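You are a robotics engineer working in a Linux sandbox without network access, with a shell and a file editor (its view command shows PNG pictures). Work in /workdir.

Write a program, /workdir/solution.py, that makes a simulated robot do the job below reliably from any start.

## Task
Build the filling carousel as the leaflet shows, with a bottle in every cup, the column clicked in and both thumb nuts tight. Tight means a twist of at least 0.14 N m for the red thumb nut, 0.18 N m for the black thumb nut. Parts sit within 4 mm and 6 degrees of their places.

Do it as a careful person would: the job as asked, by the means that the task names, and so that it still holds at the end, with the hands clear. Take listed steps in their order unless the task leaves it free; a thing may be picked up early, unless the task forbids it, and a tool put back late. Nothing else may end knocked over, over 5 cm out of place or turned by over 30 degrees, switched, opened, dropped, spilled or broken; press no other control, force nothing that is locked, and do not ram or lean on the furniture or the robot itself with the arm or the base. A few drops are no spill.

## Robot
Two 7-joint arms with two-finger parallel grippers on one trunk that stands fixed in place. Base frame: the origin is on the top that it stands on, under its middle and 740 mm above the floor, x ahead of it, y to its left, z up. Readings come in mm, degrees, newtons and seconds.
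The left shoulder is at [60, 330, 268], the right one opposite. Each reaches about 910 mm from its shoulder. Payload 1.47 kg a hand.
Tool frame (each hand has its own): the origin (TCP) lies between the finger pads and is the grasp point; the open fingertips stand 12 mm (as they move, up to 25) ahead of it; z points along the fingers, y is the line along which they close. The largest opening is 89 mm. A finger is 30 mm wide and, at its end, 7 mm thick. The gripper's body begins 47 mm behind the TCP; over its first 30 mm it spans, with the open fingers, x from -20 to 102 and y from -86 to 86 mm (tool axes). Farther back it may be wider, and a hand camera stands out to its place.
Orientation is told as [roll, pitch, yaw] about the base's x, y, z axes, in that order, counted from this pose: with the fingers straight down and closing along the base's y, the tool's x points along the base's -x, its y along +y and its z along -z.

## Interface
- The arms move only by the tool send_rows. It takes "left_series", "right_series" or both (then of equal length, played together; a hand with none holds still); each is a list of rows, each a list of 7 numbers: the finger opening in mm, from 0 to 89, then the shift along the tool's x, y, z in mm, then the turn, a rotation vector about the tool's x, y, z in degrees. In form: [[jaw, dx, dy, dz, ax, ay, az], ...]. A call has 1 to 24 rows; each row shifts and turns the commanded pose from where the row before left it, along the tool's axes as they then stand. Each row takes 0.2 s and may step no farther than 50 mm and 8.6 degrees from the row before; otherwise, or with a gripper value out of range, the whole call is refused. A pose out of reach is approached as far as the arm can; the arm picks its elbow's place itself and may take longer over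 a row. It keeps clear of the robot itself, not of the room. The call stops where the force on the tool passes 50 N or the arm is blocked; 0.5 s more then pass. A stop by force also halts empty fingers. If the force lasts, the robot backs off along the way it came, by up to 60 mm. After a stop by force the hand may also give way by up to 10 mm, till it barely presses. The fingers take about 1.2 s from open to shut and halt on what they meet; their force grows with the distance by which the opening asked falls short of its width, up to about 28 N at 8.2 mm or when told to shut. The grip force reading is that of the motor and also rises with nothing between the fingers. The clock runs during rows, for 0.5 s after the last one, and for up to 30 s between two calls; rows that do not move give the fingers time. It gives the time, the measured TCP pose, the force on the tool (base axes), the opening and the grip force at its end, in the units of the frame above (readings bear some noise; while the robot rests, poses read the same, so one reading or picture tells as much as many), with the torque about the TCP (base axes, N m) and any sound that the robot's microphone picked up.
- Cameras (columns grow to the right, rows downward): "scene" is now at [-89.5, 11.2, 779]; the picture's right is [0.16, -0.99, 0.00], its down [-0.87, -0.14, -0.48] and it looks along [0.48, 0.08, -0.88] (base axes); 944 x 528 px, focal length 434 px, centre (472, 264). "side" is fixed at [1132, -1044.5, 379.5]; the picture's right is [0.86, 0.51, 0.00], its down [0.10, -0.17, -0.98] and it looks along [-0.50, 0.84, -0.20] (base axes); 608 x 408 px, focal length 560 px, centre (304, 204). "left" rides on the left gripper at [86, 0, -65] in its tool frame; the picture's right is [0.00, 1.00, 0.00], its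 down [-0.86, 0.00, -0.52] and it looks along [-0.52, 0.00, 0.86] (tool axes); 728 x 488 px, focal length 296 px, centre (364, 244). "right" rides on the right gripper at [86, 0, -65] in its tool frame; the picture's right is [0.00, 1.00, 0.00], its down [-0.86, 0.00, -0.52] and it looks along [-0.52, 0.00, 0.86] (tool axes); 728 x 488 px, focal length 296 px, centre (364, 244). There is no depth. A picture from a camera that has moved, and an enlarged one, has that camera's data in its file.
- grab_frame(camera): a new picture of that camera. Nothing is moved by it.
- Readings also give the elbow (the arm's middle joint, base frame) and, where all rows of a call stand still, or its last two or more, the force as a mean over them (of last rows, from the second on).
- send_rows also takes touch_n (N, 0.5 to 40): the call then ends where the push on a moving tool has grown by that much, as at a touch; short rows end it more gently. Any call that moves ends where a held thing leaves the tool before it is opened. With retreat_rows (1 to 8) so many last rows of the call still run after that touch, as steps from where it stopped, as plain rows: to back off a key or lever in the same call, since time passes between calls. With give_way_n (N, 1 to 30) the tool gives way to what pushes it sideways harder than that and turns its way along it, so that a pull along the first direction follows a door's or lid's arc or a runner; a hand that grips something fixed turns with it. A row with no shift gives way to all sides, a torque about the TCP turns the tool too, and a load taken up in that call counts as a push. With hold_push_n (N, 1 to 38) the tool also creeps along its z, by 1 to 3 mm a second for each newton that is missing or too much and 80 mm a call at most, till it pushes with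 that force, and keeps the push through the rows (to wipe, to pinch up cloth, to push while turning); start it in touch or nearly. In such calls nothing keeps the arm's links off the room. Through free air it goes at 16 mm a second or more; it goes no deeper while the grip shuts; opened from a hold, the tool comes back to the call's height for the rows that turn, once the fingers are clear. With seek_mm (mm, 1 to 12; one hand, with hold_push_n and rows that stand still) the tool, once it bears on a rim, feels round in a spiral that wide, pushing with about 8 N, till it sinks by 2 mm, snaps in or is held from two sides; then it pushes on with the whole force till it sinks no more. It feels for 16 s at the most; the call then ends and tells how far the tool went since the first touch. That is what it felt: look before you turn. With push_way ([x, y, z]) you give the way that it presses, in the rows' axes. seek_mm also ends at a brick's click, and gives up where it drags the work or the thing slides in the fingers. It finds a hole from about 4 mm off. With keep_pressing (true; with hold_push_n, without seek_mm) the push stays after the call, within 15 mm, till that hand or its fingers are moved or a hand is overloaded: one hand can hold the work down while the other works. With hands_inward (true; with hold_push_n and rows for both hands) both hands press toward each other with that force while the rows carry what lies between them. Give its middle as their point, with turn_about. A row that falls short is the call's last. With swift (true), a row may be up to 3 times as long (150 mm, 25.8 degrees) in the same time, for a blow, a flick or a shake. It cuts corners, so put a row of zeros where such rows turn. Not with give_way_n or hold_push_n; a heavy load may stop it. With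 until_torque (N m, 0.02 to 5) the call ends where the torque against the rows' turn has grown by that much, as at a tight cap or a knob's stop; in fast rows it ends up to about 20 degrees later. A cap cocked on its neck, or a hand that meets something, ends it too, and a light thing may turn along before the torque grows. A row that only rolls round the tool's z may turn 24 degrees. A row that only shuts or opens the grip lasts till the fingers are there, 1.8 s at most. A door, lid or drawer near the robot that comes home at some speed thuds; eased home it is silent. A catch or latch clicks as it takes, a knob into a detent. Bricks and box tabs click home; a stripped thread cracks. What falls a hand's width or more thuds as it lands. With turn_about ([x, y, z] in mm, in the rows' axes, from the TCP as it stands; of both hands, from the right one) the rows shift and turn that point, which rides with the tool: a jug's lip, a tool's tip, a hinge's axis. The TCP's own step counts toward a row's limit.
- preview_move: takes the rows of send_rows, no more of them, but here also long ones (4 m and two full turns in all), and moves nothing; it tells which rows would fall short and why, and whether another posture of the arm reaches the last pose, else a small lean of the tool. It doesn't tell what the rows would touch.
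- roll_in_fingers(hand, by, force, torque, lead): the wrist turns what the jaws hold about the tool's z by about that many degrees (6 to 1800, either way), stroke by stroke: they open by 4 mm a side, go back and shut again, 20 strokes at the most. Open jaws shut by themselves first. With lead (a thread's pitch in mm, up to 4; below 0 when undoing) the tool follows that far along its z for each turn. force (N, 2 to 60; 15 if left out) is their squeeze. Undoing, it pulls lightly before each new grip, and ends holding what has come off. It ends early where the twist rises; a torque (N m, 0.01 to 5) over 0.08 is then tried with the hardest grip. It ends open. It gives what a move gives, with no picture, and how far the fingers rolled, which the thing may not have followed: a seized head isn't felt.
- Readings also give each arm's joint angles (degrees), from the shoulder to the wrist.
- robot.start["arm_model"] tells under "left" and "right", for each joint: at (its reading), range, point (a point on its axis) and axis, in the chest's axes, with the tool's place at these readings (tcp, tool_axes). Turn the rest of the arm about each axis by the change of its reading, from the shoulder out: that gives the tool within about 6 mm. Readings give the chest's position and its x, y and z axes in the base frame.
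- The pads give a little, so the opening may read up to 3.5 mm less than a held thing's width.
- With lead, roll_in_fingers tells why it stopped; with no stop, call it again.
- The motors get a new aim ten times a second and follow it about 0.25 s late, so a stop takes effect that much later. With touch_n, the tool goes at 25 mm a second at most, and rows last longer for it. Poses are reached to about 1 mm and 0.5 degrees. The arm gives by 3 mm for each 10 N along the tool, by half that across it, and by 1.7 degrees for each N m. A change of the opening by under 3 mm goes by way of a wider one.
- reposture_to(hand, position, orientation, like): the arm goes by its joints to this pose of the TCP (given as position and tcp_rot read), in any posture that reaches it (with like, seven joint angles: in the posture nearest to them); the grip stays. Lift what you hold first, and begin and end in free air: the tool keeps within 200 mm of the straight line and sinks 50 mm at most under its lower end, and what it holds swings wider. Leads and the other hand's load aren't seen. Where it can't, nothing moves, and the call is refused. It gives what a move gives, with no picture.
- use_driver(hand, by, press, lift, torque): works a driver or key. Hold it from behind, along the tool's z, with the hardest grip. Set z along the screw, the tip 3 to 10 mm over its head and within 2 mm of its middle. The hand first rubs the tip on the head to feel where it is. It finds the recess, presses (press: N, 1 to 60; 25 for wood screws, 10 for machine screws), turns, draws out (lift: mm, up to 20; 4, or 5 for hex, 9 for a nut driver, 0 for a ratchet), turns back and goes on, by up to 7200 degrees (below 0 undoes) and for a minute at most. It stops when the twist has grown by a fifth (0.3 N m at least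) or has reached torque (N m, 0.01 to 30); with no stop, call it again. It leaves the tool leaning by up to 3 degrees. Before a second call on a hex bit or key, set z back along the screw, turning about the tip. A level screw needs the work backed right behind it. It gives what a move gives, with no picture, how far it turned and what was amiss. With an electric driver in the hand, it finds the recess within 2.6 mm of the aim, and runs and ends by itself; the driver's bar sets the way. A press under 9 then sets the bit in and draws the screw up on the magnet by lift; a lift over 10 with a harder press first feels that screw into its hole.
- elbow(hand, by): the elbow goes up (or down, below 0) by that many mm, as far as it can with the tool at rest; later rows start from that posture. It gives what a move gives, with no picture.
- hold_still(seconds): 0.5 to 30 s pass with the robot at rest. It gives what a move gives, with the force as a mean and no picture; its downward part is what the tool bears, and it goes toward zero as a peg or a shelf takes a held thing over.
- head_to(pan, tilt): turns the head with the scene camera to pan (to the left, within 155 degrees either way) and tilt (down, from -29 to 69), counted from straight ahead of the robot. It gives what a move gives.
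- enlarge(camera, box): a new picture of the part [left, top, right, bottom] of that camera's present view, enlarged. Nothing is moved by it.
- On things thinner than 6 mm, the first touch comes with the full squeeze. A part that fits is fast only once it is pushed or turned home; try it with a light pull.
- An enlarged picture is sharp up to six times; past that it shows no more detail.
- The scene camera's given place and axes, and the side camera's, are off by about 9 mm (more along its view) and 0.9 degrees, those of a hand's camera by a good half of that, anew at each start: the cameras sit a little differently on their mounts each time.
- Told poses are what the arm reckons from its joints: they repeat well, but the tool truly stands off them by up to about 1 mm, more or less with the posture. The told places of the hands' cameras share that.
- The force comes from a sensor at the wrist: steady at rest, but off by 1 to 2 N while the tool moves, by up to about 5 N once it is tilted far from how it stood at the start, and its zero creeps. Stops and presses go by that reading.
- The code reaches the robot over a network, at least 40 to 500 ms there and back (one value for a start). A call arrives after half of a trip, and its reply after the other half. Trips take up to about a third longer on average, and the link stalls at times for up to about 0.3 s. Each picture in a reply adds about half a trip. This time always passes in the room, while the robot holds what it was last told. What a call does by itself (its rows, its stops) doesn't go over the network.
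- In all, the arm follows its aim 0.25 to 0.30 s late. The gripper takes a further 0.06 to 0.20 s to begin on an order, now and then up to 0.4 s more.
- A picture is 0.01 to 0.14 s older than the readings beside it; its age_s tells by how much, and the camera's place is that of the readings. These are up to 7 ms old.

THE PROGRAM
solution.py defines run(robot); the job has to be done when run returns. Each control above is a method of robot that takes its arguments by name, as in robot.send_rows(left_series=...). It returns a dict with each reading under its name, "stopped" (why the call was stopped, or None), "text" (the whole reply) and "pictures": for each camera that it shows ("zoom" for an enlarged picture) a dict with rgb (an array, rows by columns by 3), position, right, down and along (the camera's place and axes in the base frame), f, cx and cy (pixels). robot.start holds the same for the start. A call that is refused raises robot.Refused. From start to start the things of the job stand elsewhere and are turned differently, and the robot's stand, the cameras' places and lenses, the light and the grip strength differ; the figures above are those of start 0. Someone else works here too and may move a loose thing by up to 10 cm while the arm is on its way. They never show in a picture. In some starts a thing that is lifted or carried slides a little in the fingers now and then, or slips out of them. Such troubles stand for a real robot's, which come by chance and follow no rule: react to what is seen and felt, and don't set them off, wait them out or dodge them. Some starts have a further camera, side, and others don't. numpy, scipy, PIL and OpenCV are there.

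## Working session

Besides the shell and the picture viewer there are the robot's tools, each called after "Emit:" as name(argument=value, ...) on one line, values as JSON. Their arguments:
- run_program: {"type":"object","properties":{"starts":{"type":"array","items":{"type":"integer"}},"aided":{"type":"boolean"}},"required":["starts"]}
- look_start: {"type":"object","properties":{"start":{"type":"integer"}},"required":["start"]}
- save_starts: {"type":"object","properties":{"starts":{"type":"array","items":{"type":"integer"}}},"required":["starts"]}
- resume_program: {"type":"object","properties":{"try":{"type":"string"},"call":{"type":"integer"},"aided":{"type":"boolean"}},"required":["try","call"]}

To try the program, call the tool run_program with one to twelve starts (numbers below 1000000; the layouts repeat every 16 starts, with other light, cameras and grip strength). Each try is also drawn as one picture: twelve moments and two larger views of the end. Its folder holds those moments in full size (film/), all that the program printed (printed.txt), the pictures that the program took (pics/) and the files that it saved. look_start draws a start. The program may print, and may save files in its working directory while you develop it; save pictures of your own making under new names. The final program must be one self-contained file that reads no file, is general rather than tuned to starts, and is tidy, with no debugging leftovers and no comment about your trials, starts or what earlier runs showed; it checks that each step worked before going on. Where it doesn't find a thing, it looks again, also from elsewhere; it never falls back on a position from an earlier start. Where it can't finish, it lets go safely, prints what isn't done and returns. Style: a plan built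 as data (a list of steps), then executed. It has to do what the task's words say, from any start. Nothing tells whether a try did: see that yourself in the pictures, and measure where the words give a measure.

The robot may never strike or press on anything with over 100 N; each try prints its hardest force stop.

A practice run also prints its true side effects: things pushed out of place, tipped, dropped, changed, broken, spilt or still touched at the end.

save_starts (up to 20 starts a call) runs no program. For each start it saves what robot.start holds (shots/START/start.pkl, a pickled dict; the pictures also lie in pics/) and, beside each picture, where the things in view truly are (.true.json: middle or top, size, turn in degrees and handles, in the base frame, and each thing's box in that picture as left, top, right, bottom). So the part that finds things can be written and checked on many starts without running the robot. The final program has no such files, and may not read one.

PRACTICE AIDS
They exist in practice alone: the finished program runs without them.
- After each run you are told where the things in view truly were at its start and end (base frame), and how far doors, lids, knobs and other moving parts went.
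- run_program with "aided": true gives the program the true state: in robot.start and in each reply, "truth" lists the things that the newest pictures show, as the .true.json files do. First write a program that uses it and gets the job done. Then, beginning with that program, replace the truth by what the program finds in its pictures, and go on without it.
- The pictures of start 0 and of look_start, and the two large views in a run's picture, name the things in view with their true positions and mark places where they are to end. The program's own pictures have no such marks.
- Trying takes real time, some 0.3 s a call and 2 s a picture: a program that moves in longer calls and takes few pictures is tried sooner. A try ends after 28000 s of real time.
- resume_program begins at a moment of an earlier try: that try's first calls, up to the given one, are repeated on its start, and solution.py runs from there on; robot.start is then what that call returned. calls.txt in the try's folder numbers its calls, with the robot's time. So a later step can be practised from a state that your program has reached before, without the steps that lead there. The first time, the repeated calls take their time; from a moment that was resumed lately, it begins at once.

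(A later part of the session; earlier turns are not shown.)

```bash
cd /workdir; cat src/f_*.py
```

```text
# ---------------------------------------------------------------- moving a hand

WIDE = 89.0
TRAVEL_ROOM = 12.0
LINK_ROOM = 6.0
POST_ROOM = 22.0  # the robot keeps its grippers this far from its posts
CAMERA = pose((86, 0, -65), np.array([[0, 1, 0], [-0.8566, 0, -0.516], [-0.516, 0, 0.8566]]).T)


def upright(x, y, z, yaw):
    return tool_pose((x, y, z), (0, 0, yaw))


class Hand:
    def __init__(self, robot, side, scene):
        self.robot, self.side, self.scene = robot, side, scene
        self.sign = 1 if side == "left" else -1
        self.joints = Joints(robot.start, side)
        self.home = upright(400, 470 * self.sign, 300, 90 * self.sign)
        self.other = None
        self.camera = Camera(side)
        self.load = self.hold = self.grip = self.base = None
        self.tried, self.barred, self.heard = [], [], ""
        self.read(robot.start)
        self.aim, self.jaw = self.at, WIDE

    def read(self, reply):
        self.at = tool_pose(reply[self.side + "_position"], reply[self.side + "_tcp_rot"])
        self.q = np.array(reply[self.side + "_joint angles"], float)
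        self.width = float(reply[self.side + "_width"])
        self.force = np.array(reply[self.side + "_force"], float)
        self.moment = np.array(reply[self.side + "_moment"], float)
        self.heard += str(reply.get("heard") or "")
        return reply

    def ask(self, control, **arguments):
        try:
            return getattr(self.robot, control)(**arguments)
        except self.robot.Refused as refusal:
            raise Trouble(f"{control} was refused ({refusal})")

    def call(self, control, **arguments):
        """Runs a control that takes this hand by name and may leave it anywhere."""
        reply = self.read(self.ask(control, hand=self.side, **arguments))
        self.aim = self.at
        return reply

    def series(self, poses):
        """The rows that take the hand from its aim through these poses."""
        rows = [[self.jaw, *difference(A, B).round(4).tolist()] for A, B in zip([self.aim, *poses], poses)]
        return {self.side + "_series": rows}

    def send(self, poses, **options):
        return self.read(self.ask("send_rows", **self.series(poses), **options))

    def check_reach(self, *goals):
        if "fall short" in self.ask("preview_move", **self.series(goals))["text"]:
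            raise Trouble(f"the {self.side} arm would fall short")

    def move(self, *goals, step=45.0, swing=8.4, **options):
        """Goes along straight lines through the goals; gives the last reply."""
        poses, last = [], self.aim
        for goal in goals:
            poses += [last] * bool(poses) + chain(last, [goal], step, swing)
            last = goal
        for first in range(0, len(poses), 24):
            part = poses[first:first + 24]
            reply = self.send(part, **options)
            off = difference(part[-1], self.at)
            strayed = np.linalg.norm(off[:3]) > 2.5 or np.linalg.norm(off[3:]) > 1.5
            self.aim = self.at if strayed or reply["stopped"] else nudge(part[-1], 0.25 * off)
            self.feel_load()
            if reply["stopped"]:
                break
        return reply

    def feel_load(self):
        """Makes sure that the fingers still hold what they took."""
        if self.load and self.width < self.grip.width - self.grip.give - 4:
            thing, self.load = self.load, None
            thing.pose = self.at @ self.hold
            raise Lost(f"the {thing.kind.name} slipped out of the fingers", thing)

    def go(self, *goals, **how):
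        """A move that has to arrive."""
        reply = self.move(*goals, **how)
        if not reply["stopped"] and 2.5 < gap(self.at, goals[-1]) < 15:
            reply = self.move(goals[-1], **how)
        if reply["stopped"] or gap(self.at, goals[-1]) > 4:
            raise Trouble(f"the {self.side} hand did not get there ({reply['stopped'] or 'out of reach'})")

    def open(self, opening):
        self.jaw = float(np.clip(opening, 0, WIDE))
        return self.send([self.aim])

    def clear_view(self):
        if not self.load and self.jaw < WIDE:
            self.open(WIDE)

    def look(self, box=None):
        """A picture from this hand, or of the part of its view that the box holds."""
        if self.load:
            self.load.pose = self.at @ self.hold
        reply = self.ask("enlarge", camera=self.side, box=box) if box else self.ask("grab_frame", camera=self.side)
        links = link_balls(*self.joints.forward(self.q)[1:])[:3]
        blockers = np.vstack([placed(self.at, finger_balls(self.width)), *links, self.other.body(), HEAD_POST])
        return View(reply["pictures"]["zoom" if box else self.side], self.camera, blockers)

    def box_round(self, at, radius):
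        """The part of the picture that holds a ball, or None where that is nearly all of it."""
        whole = self.robot.start["pictures"][self.side]
        size = np.array(whole["rgb"].shape[1::-1])
        x, y, z = apply(inverse(nudge(self.at @ CAMERA, self.camera.mount)), at)
        if z < 1.2 * radius:
            return None
        half = size / size[1] * max(whole["f"] * radius * (x * x + y * y + z * z) / z ** 3, size[1] / 8)
        if half[1] > 0.42 * size[1]:
            return None
        middle = np.clip(np.array([x, y]) / z * whole["f"] + (whole["cx"], whole["cy"]), half, size - half)
        return [int(round(v)) for v in (*(middle - half), *(middle + half))]

    # ---- room

    def body(self):
        T, points, axes = self.joints.forward(self.q)
        return np.vstack([*link_balls(points, axes), placed(T, hand_balls(round(self.width))[::4])])

    def tool_balls(self, opening=None, load=None, hold=None):
        """The hand, with what it holds or is to hold, in the tool's frame."""
        load, hold = (self.load, self.hold) if load is None else (load, hold)
        rows = hand_balls(round(max(self.width, self.jaw) if opening is None else opening))
        if load is None:
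            return rows
        skin = apply(hold, load.kind.shape.skin)
        return np.vstack([rows, np.c_[skin, np.zeros(len(skin))]])

    def link_room(self, postures, tool):
        """The room of the links among the things, and of the arm to itself and to the other arm."""
        fixed = np.vstack([self.other.body(), HEAD_POST])
        coarse = np.vstack([tool[tool[:, 3] > 10], tool[tool[:, 3] <= 10][::8]])
        gripper = tool[(tool[:, 3] > 0) & (tool[:, 0] < 30)]
        room, moving = 40.0, []
        for q in postures:
            T, points, axes = self.joints.forward(q)
            post, upper, fore, wrist = link_balls(points, axes)
            hand = placed(T, coarse)
            moving += [upper, fore, wrist]
            room = min(room, apart(np.vstack([upper, fore, wrist, hand]), fixed) - 15,
                       apart(np.vstack([fore, wrist, hand]), post), apart(np.vstack([wrist, hand]), upper),
                       apart(hand, fore), apart(placed(T, gripper), post[2:]) - POST_ROOM + LINK_ROOM)
        return min(room, float(self.scene.room(np.vstack(moving)).min()) - 6)

    def tool_room(self, poses, tool, skip=()):
        """The least room of the hand at each of these poses."""
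        rows = np.vstack([placed(T, tool) for T in poses])
        return self.scene.room(rows, (self.load, *skip)).reshape(len(poses), -1).min(1)

    def passes(self, poses, postures, tool, skip=()):
        """Whether a way is free; near its ends it may be as tight as the ends themselves."""
        rooms = self.tool_room(poses, tool, skip)
        places = np.array([T[:3, 3] for T in poses])
        need = np.full(len(poses), TRAVEL_ROOM)
        for end in (0, -1):
            need = np.minimum(need, rooms[end] - 1.5 + 0.1 * np.linalg.norm(places - places[end], axis=1))
        ends = self.link_room(postures[:1], tool)
        return (rooms >= need).all() and self.link_room(postures[::2] + postures[-1:], tool) >= min(LINK_ROOM, ends - 2)

    # ---- ways

    def line(self, q, goals, tool, skip=()):
        """The posture at the end of straight lines through the goals, or None where they are not free."""
        start = self.joints.forward(q)[0]
        poses = chain(start, goals, 18, 8)
        postures = self.joints.trace(q, poses)
        if postures and self.passes([start, *poses], [q, *postures], tool, skip):
            return postures[-1]
        return None

    def arches(self, start, goal):
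        """Ways over the things between two poses, lowest first, turning either way round."""
        whole = rotation_vector(goal[:3, :3] @ start[:3, :3].T)
        spins = [0] if abs(whole[2]) < 30 else [0, -360 * np.sign(whole[2])]
        opening = np.array([400, 250 * self.sign, 0])
        lowest = max(start[2, 3], goal[2, 3])
        for detour in (False, True):
            for height in lowest + np.array([0, 30, 60, 100, 150]):
                A, B = raised(start, height - start[2, 3]), raised(goal, height - goal[2, 3])
                for spin in spins:
                    middles = [pose(between(A, B, s)[:3, 3], (turn(Z, spin * s) @ between(A, B, s))[:3, :3]) for s in (1 / 3, 2 / 3)]
                    if detour:
                        middles = [pose((T[:3, 3] + opening + height * Z) / 2, T[:3, :3]) for T in middles]
                    way = [start, *([] if detour else [A]), *(middles if spin or detour else []), B, goal]
                    yield [T for before, T in zip(way, way[1:]) if np.abs(T - before).max() > 0.01] or [goal]

    def arch(self, q, goal, tool, then=(), skip=()):
        """The first free way of straight lines from q to the goal after which the arm can go on through then."""
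        start = self.joints.forward(q)[0]
        for way in self.arches(start, goal):
            end = self.line(q, way, tool, skip)
            if end is not None and self.can_go_on(end, then, tool):
                return way
        return None

    def can_go_on(self, q, then, tool):
        postures = self.joints.trace(q, chain(self.joints.forward(q)[0], then, 40, 8)) if then else [q]
        return bool(postures) and self.link_room([q, *postures[1::2], postures[-1]], tool) >= LINK_ROOM

    def postures(self, goal, tool, then=()):
        """The postures at the goal from which the arm can go on through then, best first."""
        def cost(q):
            return (-min(self.link_room([q], tool), 25) - 0.5 * min(self.joints.slack(q), 30)
                    + 0.04 * np.abs(q - self.q).sum() + 0.04 * abs(q[2]))
        return (q for q in sorted(self.joints.postures(goal), key=cost) if self.can_go_on(q, then, tool))

    def stops(self, q):
        """Runs of postures that lead from q out into the open: upward, outward, or to an upright upper arm."""
        T = self.joints.forward(q)[0]
        goals = [*(raised(T, max(height - T[2, 3], 30)) for height in (230, 330)), pose((400, 300 * self.sign, 320), T[:3, :3])]
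        lifts = [v for v in (self.joints.solve(goal, q) for goal in goals) if v is not None and self.joints.slack(v) > 3]
        hub = q * (1, 0, 1, 0, 0, 0, 1) + (0, 0, 0, 100, 0, 80, 0)
        return [[], [hub], *[[v] for v in lifts], *[[v, hub] for v in lifts]]

    def swing_way(self, q, tool):
        """Postures through which the joints can turn from where they are to q."""
        @lru_cache(maxsize=None)
        def free(a, b):
            postures = list(np.linspace(a, b, int(np.abs(np.subtract(a, b)).max() / 4) + 2))
            return self.passes([self.joints.forward(q)[0] for q in postures], postures, tool)

        ways = [[self.q, *a, *b[::-1], q] for a, b in itertools.product(self.stops(self.q), self.stops(q))]
        ways.sort(key=lambda way: np.abs(np.diff(way, axis=0)).sum() + 30 * len(way))
        return next((way[1:] for way in ways if all(free(tuple(a), tuple(b)) for a, b in zip(way, way[1:]))), None)

    def travel(self, goal, then=(), posture=None):
        """Takes the hand to the goal through free air, in a posture from which it can go on through then."""
        tool = self.tool_balls()
        near = gap(self.at, goal) < 150 and np.linalg.norm(difference(self.at, goal)[3:]) < 100
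        way = self.arch(self.q, goal, tool, then) if self.load or (near and posture is None) else None
        if way:
            return self.go(*way, step=35 if self.load else 48)
        for q in itertools.chain([] if posture is None else [posture], self.postures(goal, tool, then)):
            way = self.swing_way(q, tool)
            if way:
                return self.swing(way, goal)
        way = self.arch(self.q, goal, tool, then)
        if not way:
            raise Trouble(f"the {self.side} hand has no free way")
        self.go(*way)

    def swing(self, way, goal):
        """Turns the joints through these postures, in pieces short enough to stay on the checked way."""
        pieces = [q for a, b in zip([self.q, *way], way)
                  for q in np.linspace(a, b, int(np.abs((b - a) * (1, 1, 1, 1, 0.7, 0.7, 0.4)).max() / 50) + 2)[1:]]
        for q in pieces:
            T = goal if q is pieces[-1] else self.joints.forward(q)[0]
            reply = self.call("reposture_to", position=T[:3, 3].tolist(), orientation=tool_rot(T).tolist(), like=q.tolist())
            self.feel_load()
            if reply["stopped"] or gap(self.at, T) > 5:
                raise Trouble(f"the {self.side} arm did not get there ({reply['stopped'] or 'out of reach'})")
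            self.aim = T

    def parked(self):
        return gap(self.at, self.home) < 20

    def park(self):
        if not self.parked():
            self.travel(self.home)
```

```bash
cd /workdir; cat src/g_*.py
```

```text
# ---------------------------------------------------------------- finding things

TABLE = np.array([(70, -620), (660, 620)])
# hue and its leeway in degrees, least and most saturation, most brightness as a share of the table's
COLOURS = {"red": (0, 12, 0.4, 1, 9), "orange": (22, 12, 0.4, 1, 9), "yellow": (48, 16, 0.3, 1, 9),
           "green": (130, 35, 0.25, 1, 9), "teal": (180, 20, 0.25, 1, 9), "blue": (220, 15, 0.35, 1, 9),
           "purple": (270, 25, 0.25, 1, 9), "cream": (45, 25, 0.08, 0.55, 9), "black": (0, 180, 0, 0.45, 0.5),
           "metal": (0, 180, 0, 0.3, 9), "glass": (0, 180, 0, 0.3, 9)}
COLOURLESS = ("metal", "glass")
CLEAR, SURE, LIKELY = 0.68, 0.55, 0.4


def calibrate(views):
    """Finds the base in views from several sides and, by it, how their camera sits; gives its pose, or None."""
    camera, shape = views[0].camera, BASE.shape
    spots = grid((280, -250), (620, 250), 5)
    camera.white = np.median(np.vstack([lookup(view.smooth, view.project(spots[view.shows(spots)])) for view in views]), axis=0)
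    for view in views:
        for _, T in search([view], shape, [turn(Z, yaw) for yaw in range(0, 180, 4)], spots, 1):
            T = fit(views, shape, T, (20, 20, 0, 0, 0, 5), reaches=(16, 10, 6, 3), mount=True)
            T = max((T, T @ turn(Z, 180)), key=lambda T: agreement(views, shape, T)[0])
            T = fit(views, shape, T, (20, 20, 0, 0, 0, 5), reaches=(4, 2, 1, 1), mount=True)
            if agreement(views, shape, T)[0] > SURE:
                return T
            camera.mount = np.zeros(6)
            for each in views:
                each.update()
    return None


def find_fixture(views, kind, low, high, hidden=None):
    """The pose of a large thing that stands on the table, about square to the robot, within these bounds."""
    found = search(views, kind.shape, [turn(Z, yaw) for yaw in np.arange(-12, 12.1, 1.5)], grid(low, high, 4), 3)
    poses = [fit(views, kind.shape, T, (15, 15, 0, 0, 0, 3), hidden, reaches=(8, 4, 2)) for _, T in found]
    return max(poses, key=lambda T: agreement(views, kind.shape, T, hidden)[0], default=None)


def tinted(view, kind, points):
    """Which of the points the view shows in the kind's colour."""
    hue, leeway, least, most, brightest = COLOURS[kind.colour]
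    hues, saturations, values = view.tints(view.project(points))
    return (np.abs(wrap(hues - hue)) <= leeway) & (saturations >= least) & (saturations <= most) & (values < brightest)


def colour_share(views, kind, T, hidden=None):
    """The share of the part's place in the views that has its colour."""
    points, right, count = apply(T, kind.shape.skin[::3]), 0, 0
    for view in views:
        seen = points[view.shows(points)]
        seen = seen[~hidden(seen, view.eye)] if hidden else seen
        if len(seen):
            right, count = right + tinted(view, kind, seen).sum(), count + len(seen)
    return right / max(count, 1)


def likeness(views, kind, T, hidden=None):
    """How much the views look like the part at this pose, and in how many whole views that place shows."""
    score, seen = agreement(views, kind.shape, T, hidden)
    return score * min(1.0, colour_share(views, kind, T, hidden) / (0.3 if kind is PIN else 0.5)), seen


def promising(views, kind, spots):
    """Which spots have the kind's colour, or for colourless kinds edges, close by in the views that show them."""
    reach = min(0.45 * kind.shape.radius, 25) if kind.colour not in COLOURLESS else 9
    round_about = np.vstack([np.zeros(3), *[apply(turn(Z, a), reach * X) for a in range(0, 360, 60)]])
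    votes, shown = np.zeros(len(spots)), np.zeros(len(spots))
    for view in views:
        seen = np.flatnonzero(view.shows(spots, margin=10))
        if len(seen):
            points = (spots[seen, None] + round_about).reshape(-1, 3)
            if kind.colour in COLOURLESS:
                hits = lookup(view.busy, view.project(points)) > 0.22
            else:
                hits = tinted(view, kind, points)
            votes[seen] += hits.reshape(len(seen), -1).sum(1) >= 2
            shown[seen] += 1
    return votes > (0.7 if kind.colour in COLOURLESS else 0.45) * shown


def settle(scene, views, kind, T, hidden=None, spread=(6, 6, 6, 8, 8, 8), reaches=(5, 3, 1.5, 0.8)):
    """The part's pose fitted to the views; a part that may well rest flat on a floor is taken to do so."""
    shape, spread = kind.shape, np.array(spread, float)
    T = fit(views, shape, T, spread, hidden, reaches)
    up = kind.ups[(kind.ups @ T[2, :3]).argmax()]
    if angle(T[2, :3], up) > np.clip(400 / shape.radius, 2, 14):
        return T
    flat = T @ shift(*shape.middle) @ least_turn(up, T[2, :3]) @ shift(*-shape.middle)
    sinks = apply(flat, shape.skin)[:, 2].min() - np.array([scene.floor(apply(T, shape.middle)[None])[0, 2], *kind.props])
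    free = agreement(views, shape, T, hidden)[0]
    for starts, upward in (([raised(flat, -sink) for sink in sinks if abs(sink) < 6], 0.05), ([flat], 1)):
        poses = [fit(views, shape, U, spread * (1, 1, upward, 0, 0, 1), hidden, reaches[-3:]) for U in starts]
        scores = [agreement(views, shape, U, hidden)[0] for U in poses]
        if max(scores, default=-1) > free - 0.07:
            return poses[np.argmax(scores)]
    return T


def overlaps(scene, kind, T):
    """Whether a part at this pose would share room with a known thing, or hang in the air."""
    room = scene.point_room(apply(T, kind.shape.skin))
    twin = any(np.linalg.norm(other.middle - apply(T, kind.shape.middle)) < 14 for other in scene.things if other.kind in PARTS)
    return twin or (room < -2).mean() > 0.1 or room.min() > 5


def colour_spots(scene, views, kind, spots):
    """The middle of the free place, at any height over the spots, that the most views show in the kind's colour."""
    points = np.vstack([spots[::2] + z * Z for z in range(3, 200, 5)])
    votes = np.sum([view.shows(points) & tinted(view, kind, points) for view in views], axis=0)
    points, votes = points[votes > 2], votes[votes > 2]
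    free = scene.point_room(points) > 2 if len(points) else np.zeros(0, bool)
    if not free.any():
        return []
    points = points[free][np.argsort(-votes[free])[:int(kind.shape.radius ** 2 / 12)]]
    near = cdist(points, points) < kind.shape.radius
    return [points[near[near.sum(1).argmax()]].mean(0)]


def unexplained(scene, view, points):
    """Round each point, how dense the clear edges are that belong to no known thing."""
    scale = min(float(view.scale(points.mean(0))), 3)
    free = (view.depths.repeat(4, 0).repeat(4, 1)[:view.size[1], :view.size[0]] == view.depths.max()).astype(np.uint8)
    for thing in scene.things:
        _, pixels, normals, _ = seen_edges(view, thing.kind.shape, thing.pose)
        along = normals[:, ::-1] * (1, -1) * thing.kind.shape.step * scale
        cv2.polylines(free, np.stack([pixels - along, pixels + along], 1).round().astype(np.int32), False, 0, int(3 + 3 * scale))
    sheet = apply(scene.one(LEAFLET).pose, LEAFLET.shape.skin)
    sheet = sheet[(sheet[:, 2] > 4) & (apply(view.back, sheet)[:, 2] > 20)]
    if len(sheet):
        cv2.fillConvexPoly(free, cv2.convexHull(view.project(sheet).astype(np.int32)), 0)
    density = cv2.GaussianBlur((np.abs(view.field) > 0.85) * free.astype(np.float32), (0, 0), 12 * scale)
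    return lookup(density, view.project(points)) * np.sqrt(scale)


def outline_spots(scene, views, kind, spots):
    """The free places over the spots where unexplained edges look most like a colourless part."""
    points = np.vstack([spots[k % 2::2] + z * Z for k, z in enumerate(range(8, 100, 4))])
    points = points[np.abs(scene.point_room(points) - 22) < 17]
    shown = np.array([view.shows(points) for view in views])
    logs = np.log([unexplained(scene, view, points) + 0.02 for view in views])
    odd = np.exp((logs * shown).sum(0) / (shown.sum(0) + 1e-6)) * (shown.sum(0) > 2)
    some = np.argsort(-odd)[:3000]
    scores = tally(views, kind.shape, kind.attitudes[::len(kind.attitudes) // 300], points[some]).max(0) * np.sqrt(odd[some])
    return list(points[some][peaks(scores, points[some], 5)])


def any_attitude(scene, views, kind, middle):
    """The best poses, as (score, pose), of a part near this middle that may lean on anything or lie on anything."""
    shape, stances, hidden = kind.shape, kind.attitudes, scene.hider()
    steps = np.arange(-3, 4) * min(shape.radius, 55) / 12
    spots = middle + np.array(list(itertools.product(steps, repeat=3)))
    near = best_views(views, spots[::7])
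    scores = tally(near, shape, stances, spots, scale=45 / shape.radius)
    top, found = scores.max(1), []
    facing = stances[:, :3, :3] if kind.symmetry else stances[:, :3, [2, 2, 2]]
    while len(found) < 10 and top.max() > 0:
        best = top.argmax()
        top[np.einsum("nij,ij->n", facing, facing[best]) > 2.85] = 0
        T = fit(near, shape, shift(*spots[scores[best].argmax()]) @ stances[best], (6, 6, 6, 12, 12, 12), hidden, (8, 5, 3))
        T = settle(scene, near, kind, T, hidden)
        found.append((likeness(near, kind, T, hidden)[0], T))
    return found


def at_rest(scene, views, kind, spots, count):
    """The poses, as (score, pose), in which the views show parts of this kind lying flat at the spots."""
    hidden, behind_leaflet = scene.hider(), scene.hider(*(thing for thing in scene.things if thing.kind is not LEAFLET))
    found = []
    for rest in kind.rests():
        lying = abs(rest[2, 2]) < 0.99
        period = 360 if lying else 360 / kind.symmetry if kind.symmetry else 1
        stances = [turn(Z, yaw) @ rest for yaw in np.arange(0, period, np.clip(260 / kind.shape.radius, 4, 15))]
        for floor in [*[spots + prop * Z for prop in kind.props], scene.floor(spots)]:
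            sure = [T for score, T in found if score > SURE]
            if sum(all(gap(T, U) > 20 for U in sure[:k]) for k, T in enumerate(sure)) >= count:
                return found
            middles = floor + apply(rest, kind.shape.middle)
            floor = floor[promising(views, kind, middles) & (scene.point_room(middles) > 1)]
            for rough, T in search(views, kind.shape, stances, floor, count + 3, behind_leaflet) if len(floor) else ():
                if rough > 0.1 and not any(np.linalg.norm(apply(T - U, kind.shape.middle)) < 25 and score > SURE for score, U in found):
                    near = best_views(views, apply(T, kind.shape.skin[::5]))
                    T = settle(scene, near, kind, T, hidden)
                    if not overlaps(scene, kind, T):
                        found.append((likeness(near, kind, T, hidden)[0], T))
    return found


def fallen(scene, views, kind, spots):
    """The poses, as (score, pose), in which the views show a part at the spots, however it may have fallen."""
    found = sorted(at_rest(scene, views, kind, spots, 1), key=lambda pair: -pair[0])
    if not found or found[0][0] < CLEAR:
        middles = [apply(T, kind.shape.middle) for score, T in found[:1] if score > 0.7 * LIKELY]
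        middles += (outline_spots if kind.colour in COLOURLESS else colour_spots)(scene, views, kind, spots)
        for k, middle in enumerate(middles):
            if all(np.linalg.norm(middle - other) > 7 for other in middles[:k]):
                found += [(score - 0.04, T) for score, T in any_attitude(scene, views, kind, middle)]
    return found


def enter(scene, kind, found, count):
    """Adds up to count parts to the scene, at the best of the poses that were found."""
    for score, T in sorted(found, key=lambda pair: -pair[0]):
        if count and score > LIKELY and not overlaps(scene, kind, T):
            scene.things.append(Thing(kind, T))
            count -= 1


# ---------------------------------------------------------------- looking round

# standpoints of the left hand as (x, y, z, yaw); the right hand's are their mirror images
SIDE_VIEWS = [(440, 330, 300, 0), (400, 280, 300, 90), (520, 380, 300, 180), (330, 400, 300, 180), (330, 450, 300, 270)]
BASE_VIEWS = [(440, 0, 190, 270), (440, 0, 240, 180), (440, 0, 190, 90), (440, 0, 240, 0)]
OTHER_VIEWS = [(520, 430, 260, 0), (540, 180, 260, 45), (380, 180, 300, 135), (400, 480, 280, 200), (320, 360, 260, 160),
               (560, 300, 260, 225), (420, 330, 260, 280), (460, 60, 280, 200)]
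UNSEEN = Kind("things not yet seen", Shape(block((600, 1200, 100), shift(400)), step=40))


def tour(hand, standpoints, far=False):
    """Views from those of the standpoints that the hand can reach; with far, also enlarged ones of the distance."""
    height, width = hand.robot.start["pictures"][hand.side]["rgb"].shape[:2]
    views = []
    hand.clear_view()
    for x, y, z, yaw in standpoints:
        with suppress(Trouble):
            hand.travel(upright(x, y * hand.sign, z, yaw * hand.sign))
            views.append(hand.look())
            if far:
                views.append(hand.look([int(0.206 * width), 0, int(0.794 * width), int(0.588 * height)]))
    return views


def views_round(hand, point, radius, distance, yaws=(0, 90, 180, 270)):
    """Views of a ball from those sides that the hand can reach."""
    views = []
    hand.clear_view()
    for yaw in yaws:
        T = upright(0, 0, 0, yaw * hand.sign)
        with suppress(Trouble):
            hand.travel(shift(*(point - apply(T @ CAMERA, distance * Z))) @ T)
            views.append(hand.look(hand.box_round(point, radius)))
    return views


def find_leaflet(robot):
    """The pose of the leaflet's stand, from the head's camera."""
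    stances, picture = [turn(Z, yaw) for yaw in np.arange(-6, 6.1, 1.5)], robot.start["pictures"]["scene"]
    for pan in (0, 15, -15):
        views = [View(picture, Camera("scene"))]
        for _, T in search(views, LEAFLET.shape, stances, grid((200, -170), (330, 170), 4), 1):
            T = fit(views, LEAFLET.shape, T, (20, 20, 0.5, 0.3, 0.3, 5), reaches=(10, 5, 3))
            if agreement(views, LEAFLET.shape, T)[0] > 0.5 * LIKELY:
                return T
        robot.head_to(pan=pan, tilt=62)
        picture = robot.grab_frame(camera="scene")["pictures"]["scene"]
    raise Trouble("the leaflet's stand was not found")


def meet_base(hand):
    """Finds the base with this hand, and gives the views that it took."""
    views = []
    for aside in (0, 70, -70):
        views += tour(hand, [(x, y + aside, z, yaw) for x, y, z, yaw in BASE_VIEWS])
        hand.base = calibrate(views) if views else None
        if hand.base is not None:
            return views
    raise Trouble("the base was not found")


def survey(scene, hands):
    """Looks over the table with both hands and enters all that stands there in the scene."""
    leaflet, unseen = Thing(LEAFLET, find_leaflet(hands[0].robot)), Thing(UNSEEN, np.eye(4))
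    scene.things += [leaflet, unseen]
    for hand in hands:
        hand.go(raised(hand.at, max(300 - hand.at[2, 3], 5)))
    sides, views = [], []
    for hand in hands:
        hand.other.park()
        sides.append(tour(hand, SIDE_VIEWS, far=True))
        views += sides[-1] + meet_base(hand)
    for view in views:
        view.update()
    scene.things.remove(unseen)
    scene.things.append(Thing(BASE, hands[1].base, built=True))
    leaflet.pose = fit(views, LEAFLET.shape, leaflet.pose, (15, 15, 0, 0, 0, 3), reaches=(12, 6, 3))
    for kind, hand, side in zip(TRAYS, hands, sides):
        near, far = sorted((130 * hand.sign, 450 * hand.sign))
        scene.things.append(Thing(kind, find_fixture(side[::2], kind, (370, near), (500, far), scene.hider())))
    rack = apply(scene.one(TRAYS[1]).pose, grid((-140, -20), (-110, 20), 3))
    for kind, spots in [(COLUMN, rack), *((kind, grid(*TABLE, 3)) for kind in PARTS)]:
        enter(scene, kind, at_rest(scene, views, kind, spots, scene.missing(kind)), scene.missing(kind))


def take_stock(scene, views, spots):
    """Brings the loose parts of the scene up to date with new views, and searches the spots for those that are missing."""
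    for thing in scene.loose():
        near = best_views(views, apply(thing.pose, thing.kind.shape.skin[::5]), 4)
        hidden = scene.hider(thing)
        if agreement(near, thing.kind.shape, thing.pose, hidden)[1] > 1.2:
            T = settle(scene, near, thing.kind, thing.pose, hidden, spread=(4, 4, 3, 4, 4, 5))
            if likeness(near, thing.kind, T, hidden)[0] > 0.9 * LIKELY:
                thing.pose = T
            else:
                scene.things.remove(thing)
    for kind in PARTS:
        for _ in range(scene.missing(kind)):
            enter(scene, kind, fallen(scene, views, kind, spots), 1)


def look_round(scene, hands, point):
    """Looks from four sides at the part of the table round a point."""
    hand = hands[int(point[1] < 0)]
    hand.other.park()
    x, y = np.clip(point[:2], (330, -480), (560, 480))
    views = tour(hand, [(x, y * hand.sign, 270, yaw) for yaw in (0, 90, 180, 270)], far=True)
    if views:
        take_stock(scene, views, grid(np.maximum(point[:2] - 150, TABLE[0]), np.minimum(point[:2] + 150, TABLE[1]), 3))


def look_everywhere(scene, hands):
    """Looks over the whole table again, from other standpoints than the first time."""
    views = []
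    for hand in hands:
        hand.other.park()
        views += tour(hand, OTHER_VIEWS, far=True)
    take_stock(scene, views, grid(*TABLE, 3))


def find_base_again(scene, hand):
    """Looks for the base round where it stood, and moves all that is built on it along."""
    base = scene.one(BASE)
    hand.other.park()
    views = views_round(hand, base.middle, 250, 420)
    stances = [shift(*-base.pose[:3, 3]) @ base.pose @ turn(Z, yaw) for yaw in range(-45, 46, 3)]
    found = search(views, BASE.shape, stances, grid(base.pose[:2, 3] - 120, base.pose[:2, 3] + 120, 4), 4) if views else []
    poses = [fit(views, BASE.shape, T, (15, 15, 0, 0, 0, 4), reaches=(8, 4, 2, 1)) for _, T in found]
    T = max(poses, key=lambda T: agreement(views, BASE.shape, T)[0], default=None)
    if T is None or agreement(views, BASE.shape, T)[0] < 0.8 * LIKELY:
        raise Lost("the base was not found again", base)
    hand.other.base = T @ inverse(hand.base) @ hand.other.base
    hand.base = T
    scene.move_base(T)
```

```bash
cd /workdir; cat src/h_*.py src/j_*.py
```

```text
# ---------------------------------------------------------------- choosing a grasp

PAD_HALF, PAD_LENGTH = 13.0, 32.0
STEEPEST = 68.0
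PLAY = 3.5


@dataclass(eq=False)
class Family:
    """Tool poses in a part's frame that differ only by a shift, each with a cost for how poorly it holds."""
    grip: Grip
    tools: np.ndarray
    costs: np.ndarray


@dataclass(eq=False)
class Grasp:
    """tool: the tool's pose in the part's frame. posture: that in which the arm comes up to the part."""
    grip: Grip
    tool: np.ndarray
    cost: float
    posture: np.ndarray


def placed_all(poses, rows):
    points = np.einsum("nij,kj->nki", poses[:, :3, :3], rows[:, :3]) + poses[:, None, :3, 3]
    return np.c_[points.reshape(-1, 3), np.tile(rows[:, 3], len(poses))]


@lru_cache(maxsize=None)
def family(kind, grip, azimuth, lean):
    """The ways to lay the pads on a grip from this direction without meeting the rest of the part."""
    length, tip = grip.high - grip.low, fingertip(grip.width)
    frame = shift(grip.x) @ turn(Z, azimuth)
    facing = turn(Y, lean) @ pose(axes=DOWN) @ shift(z=-tip)
    heights = np.arange(grip.low - 12.5, grip.high + 13, 1.5 if length < 30 else 5)
    tools = np.array([frame @ shift(x, 0, z) @ facing for x in np.arange(-20, 21, 4) for z in heights])
    backs = np.linalg.inv(tools)
    line = placed_all(backs, np.c_[apply(frame, np.outer(np.linspace(grip.low, grip.high, 41), Z)), np.zeros(41)]).reshape(len(tools), 41, 4)
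    held = (np.abs(line[..., 0]) < PAD_HALF) & (line[..., 2] < tip) & (line[..., 2] > tip - PAD_LENGTH)
    overlap, full = held.mean(1) * length, min(length, 22)
    centre = (line * held[..., None]).sum(1) / (held.sum(1)[:, None] + 1e-9)
    weight = np.linalg.norm(np.cross(backs[:, :3] @ np.r_[kind.shape.middle, 1] - centre[:, :3], backs[:, :3, 2]), axis=1)
    costs = (6 * np.maximum(1 - overlap / full, 0) + 0.1 * np.abs(centre[:, 0]) + 0.03 * weight + 0.03 * (tip - centre[:, 2])
             + 0.03 * np.abs(np.sin(np.radians(lean))) * np.linalg.norm(backs[:, :3] @ np.r_[kind.shape.middle, 1] - centre[:, :3], axis=1)
             + 2 * kind.grips.index(grip))
    keep = np.flatnonzero(overlap >= 0.45 * full)
    rows = placed_all(tools[keep], np.vstack([hand_balls(round(grip.width + 2 * k)) for k in (2, PLAY + 1)]))
    room = (kind.shape.distance(rows[:, :3]) - rows[:, 3]).reshape(len(keep), -1).min(1) if len(keep) else np.zeros(0)
    costs[keep] += 2 * np.maximum(1.5 - room, 0)
    keep = keep[room > 0.5]
    return Family(grip, tools[keep], costs[keep])


def directions(kind):
    for grip in kind.grips:
        period = 360 / (kind.symmetry or 360)
        for azimuth in np.arange(0, period, 360 / (grip.sides or 24)):
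            for lean in range(-180, 180, 15):
                yield grip, float(azimuth + grip.phase), lean


def slant_cost(parts, tool):
    """For each pose of the part, a cost for how far from straight down the tool then points."""
    _, roll, down = -(parts @ tool)[:, 2, :3].T
    slant = np.degrees(np.arccos(np.clip(down, -1, 1)))
    return np.where((slant < STEEPEST) & (np.abs(roll) < 0.5), (slant / 20) ** 1.5 + 3 * np.abs(roll), np.inf)


def crowding(scene, thing, parts, group):
    """For each pose of the part and each tool pose, a cost for how slanted the hand is and how little room it has."""
    slants = slant_cost(parts, group.tools[0])
    rows = np.vstack([hand_balls(round(group.grip.width + 2 * k))[::step] for k, step in ((0, 3), (PLAY, 1))])
    rows[:, 3] += np.where(rows[:, 3] > 8, 3, 0)
    costs = np.full((len(parts), len(group.tools)), np.inf)
    for k in np.flatnonzero(np.isfinite(slants)):
        tools = parts[k] @ group.tools
        coarse = scene.room(placed_all(tools, BODY_BALLS), [thing]).reshape(len(tools), -1).min(1)
        some = np.flatnonzero(coarse > 3)
        if len(some):
            room = scene.room(placed_all(tools[some], rows), [thing]).reshape(len(some), -1).min(1)
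            costs[k, some] = np.where(room > 0.6, slants[k] + 2.5 / np.maximum(room, 0.6) + 10 / coarse[some], np.inf)
    return costs


def stand_off(thing, T):
    """How far the tool has to go back from T for the fingertips to be well clear of the part."""
    return float(fingertip(20) - apply(inverse(T) @ thing.pose, thing.kind.shape.skin)[:, 2].min().clip(-20, 20) + 14)


def fetch_poses(thing, T):
    """From where the hand looks, from where it closes in, where it grips, and where it lifts the part to."""
    back = stand_off(thing, T)
    return [backed(T, back + 45), backed(T, back), T, raised(T, 40)]


def set_poses(T, rise):
    """From where the hand lowers the part, where it lets go, and where it backs off to."""
    return [raised(T, rise + 25), T, backed(T, 60)]


def posture_for(hand, thing, grip, poses, reach=False):
    """A posture at the first of the poses from which the arm can go through the others, or None.

    With reach, the arm must also have a way to it from where it is.
    """
    tool = hand_balls(round(grip.width + 2 * PLAY))
    if hand.tool_room(chain(poses[0], poses[1:], 8, 8), tool, [thing]).min() < 0.5:
        return None
    postures = itertools.islice(hand.postures(poses[0], tool, poses[1:]), 3)
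    return next((q for q in postures if not reach or hand.swing_way(q, tool)), None)


def pose_costs(hand, thing, parts, group):
    """The crowding, and more where the hand has to turn far, has been before in this step, or has met something."""
    tools = parts @ group.tools[len(group.tools) // 2]

    def times(poses):
        return sum((np.einsum("nij,ij->n", tools[:, :3, :3], T[:3, :3]) > 2.8)
                   & (np.linalg.norm(tools[:, :3, 3] - T[:3, 3], axis=1) < 60) for T in poses)

    costs = 0.3 * (1 - tools[:, :3, 0] @ hand.at[:3, 0]) + 2.5 * times(hand.tried)
    return crowding(hand.scene, thing, parts, group) + np.where(times(hand.barred) > 1, np.inf, costs)[:, None]


def choose_grasp(hand, thing, ends, rise, suits=lambda grip, tools: True):
    """The best grasp with which this hand can take the thing and lower it by rise into one of the ends, or None.

    suits tells of a grip and tool poses in the part's frame which of them will do.
    """
    kind, ends = thing.kind, np.reshape(ends, (-1, 4, 4))
    level = np.eye(4) if kind.symmetry else turn(Z, np.degrees(np.arctan2(thing.pose[2, 1], thing.pose[2, 0])))
    starts = np.array([thing.pose @ level @ T for T in kind.turns()])
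    ranked = []
    for grip, azimuth, lean in directions(kind):
        tool = turn(Z, azimuth) @ turn(Y, lean) @ pose(axes=DOWN)
        least = slant_cost(starts, tool).min() + slant_cost(ends, tool).min(initial=np.inf) + 2 * kind.grips.index(grip)
        if np.isfinite(least) and suits(grip, tool):
            ranked.append((least, (grip, azimuth, lean)))
    best = None
    for least, direction in sorted(ranked, key=lambda entry: entry[0]):
        if best and least + 3 >= best.cost:
            break
        group = family(kind, *direction)
        keep = np.broadcast_to(suits(group.grip, group.tools), group.costs.shape)
        if keep.any():
            best = best_of_family(hand, thing, Family(group.grip, group.tools[keep], group.costs[keep]), starts, ends, rise, best)
    return best


def best_of_family(hand, thing, group, starts, ends, rise, best):
    takes = pose_costs(hand, thing, starts, group)
    leaves = pose_costs(hand, thing, ends, group) if np.isfinite(takes).any() else takes
    while True:
        total = group.costs + takes.min(0) + leaves.min(0)
        k = total.argmin()
        if total[k] >= (best.cost if best else np.inf):
            return best
        i, j = takes[:, k].argmin(), leaves[:, k].argmin()
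        q = posture_for(hand, thing, group.grip, fetch_poses(thing, starts[i] @ group.tools[k]), reach=True)
        if q is None:
            takes[i] = np.inf
        elif posture_for(hand, thing, group.grip, set_poses(ends[j] @ group.tools[k], rise)) is None:
            leaves[j] = np.inf
        else:
            return Grasp(group.grip, inverse(thing.pose) @ starts[i] @ group.tools[k], total[k], q)


def choose_end(hand, ends, rise):
    """The one of the ends into which the hand can best lower what it holds, or None."""
    ends, tool = np.reshape(ends, (-1, 4, 4)), inverse(hand.hold)
    if not hand.load.kind.symmetry:
        ends = ends @ turn(Z, -np.degrees(np.arctan2(-tool[0, 1], tool[1, 1])))
    costs = pose_costs(hand, hand.load, ends, Family(hand.grip, tool[None], np.zeros(1)))[:, 0]
    for k in np.argsort(costs)[:np.isfinite(costs).sum()]:
        if posture_for(hand, hand.load, hand.grip, set_poses(ends[k] @ tool, rise)) is not None:
            return ends[k]
    return None


def free_spots(hand, thing):
    """A few flat and open spots that are handy for this hand and near the thing."""
    scene, radius = hand.scene, thing.kind.shape.radius
    spots = scene.floor(grid((340, -480), (580, 480), 12))
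    rings = [apply(turn(Z, a), reach * X) for a in range(0, 360, 30) for reach in (radius / 2, radius + 8)]
    flat = np.all([(np.abs(scene.floor(spots + ring)[:, 2] - spots[:, 2]) < 1) & (scene.point_room(spots + ring + 3 * Z, [thing]) > 2.5)
                   for ring in rings], axis=0)
    room = np.min([scene.point_room(spots + ring + 45 * Z, [thing]) for ring in rings], axis=0)
    costs = 0.02 * np.linalg.norm(spots - thing.middle, axis=1) + 0.03 * np.linalg.norm(spots - (450, 230 * hand.sign, 0), axis=1) - room / 2
    costs[~flat | (spots[:, 2] > 5)] = np.inf
    for _ in range(2):
        if np.isfinite(costs.min()):
            best = spots[costs.argmin()]
            costs[np.linalg.norm(spots - best, axis=1) < 70] = np.inf
            yield best


def rest_ends(hand, thing, rest):
    """The poses in which a part can take this rest at a free spot."""
    spins = [T for T in thing.kind.turns()[::1 if thing.kind.symmetry else 12] if abs(rest[2, 2]) < 0.99 or T[0, 0] > 0.99]
    return [shift(*spot) @ turn(Z, yaw) @ rest @ spin for spot in free_spots(hand, thing) for yaw in range(0, 360, 30) for spin in spins]


# ---------------------------------------------------------------- the plan

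def make_plan():
    return [
        Step(insert, RING, BASE, STUD @ shift(z=PLATE_TOP), rise=43, drop=2),
        Step(insert, TURNTABLE, BASE, STUD @ shift(z=19), rise=41),
        Step(screw, RED_NUT, BASE, STUD @ shift(z=50), rise=9, twist=0.14),
        Step(lock, PIN, BASE, PIN_HOLE @ shift(z=3.5), rise=22),
        *[Step(insert, BOTTLE, TURNTABLE, cup, rise=19) for cup in CUPS],
        Step(click, COLUMN, BASE, SOCKET @ shift(z=15), rise=30),
        Step(insert, TUBE, COLUMN, shift(z=34.6), rise=112),
        Step(insert, ARM, COLUMN, shift(z=104.7), rise=42),
        Step(screw, BLACK_NUT, COLUMN, shift(z=134.7), rise=9, twist=0.18),
        Step(insert, FUNNEL, ARM, ARM_HOLE @ shift(z=-14), rise=28),
        Step(insert, STRAINER, FUNNEL, shift(z=52), rise=7),
        Step(insert, LID, STRAINER, shift(z=12), rise=7),
    ]


def run(robot):
    scene = Scene()
    left, right = hands = Hand(robot, "left", scene), Hand(robot, "right", scene)
    left.other, right.other = right, left
    plan = make_plan()
    try:
        survey(scene, hands)
        for _ in range(3):
            open_steps = [step for step in plan if not step.part]
            for step in open_steps:
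                carry_out(scene, hands, step)
            if open_steps:
                inspect(scene, hands, plan)
    except Trouble as trouble:
        print(f"Giving up: {trouble}")
    leave(hands)
    undone = [step.kind.name for step in plan if not step.part]
    print("Not done: " + ", ".join(undone) if undone else "The carousel is built.")
```

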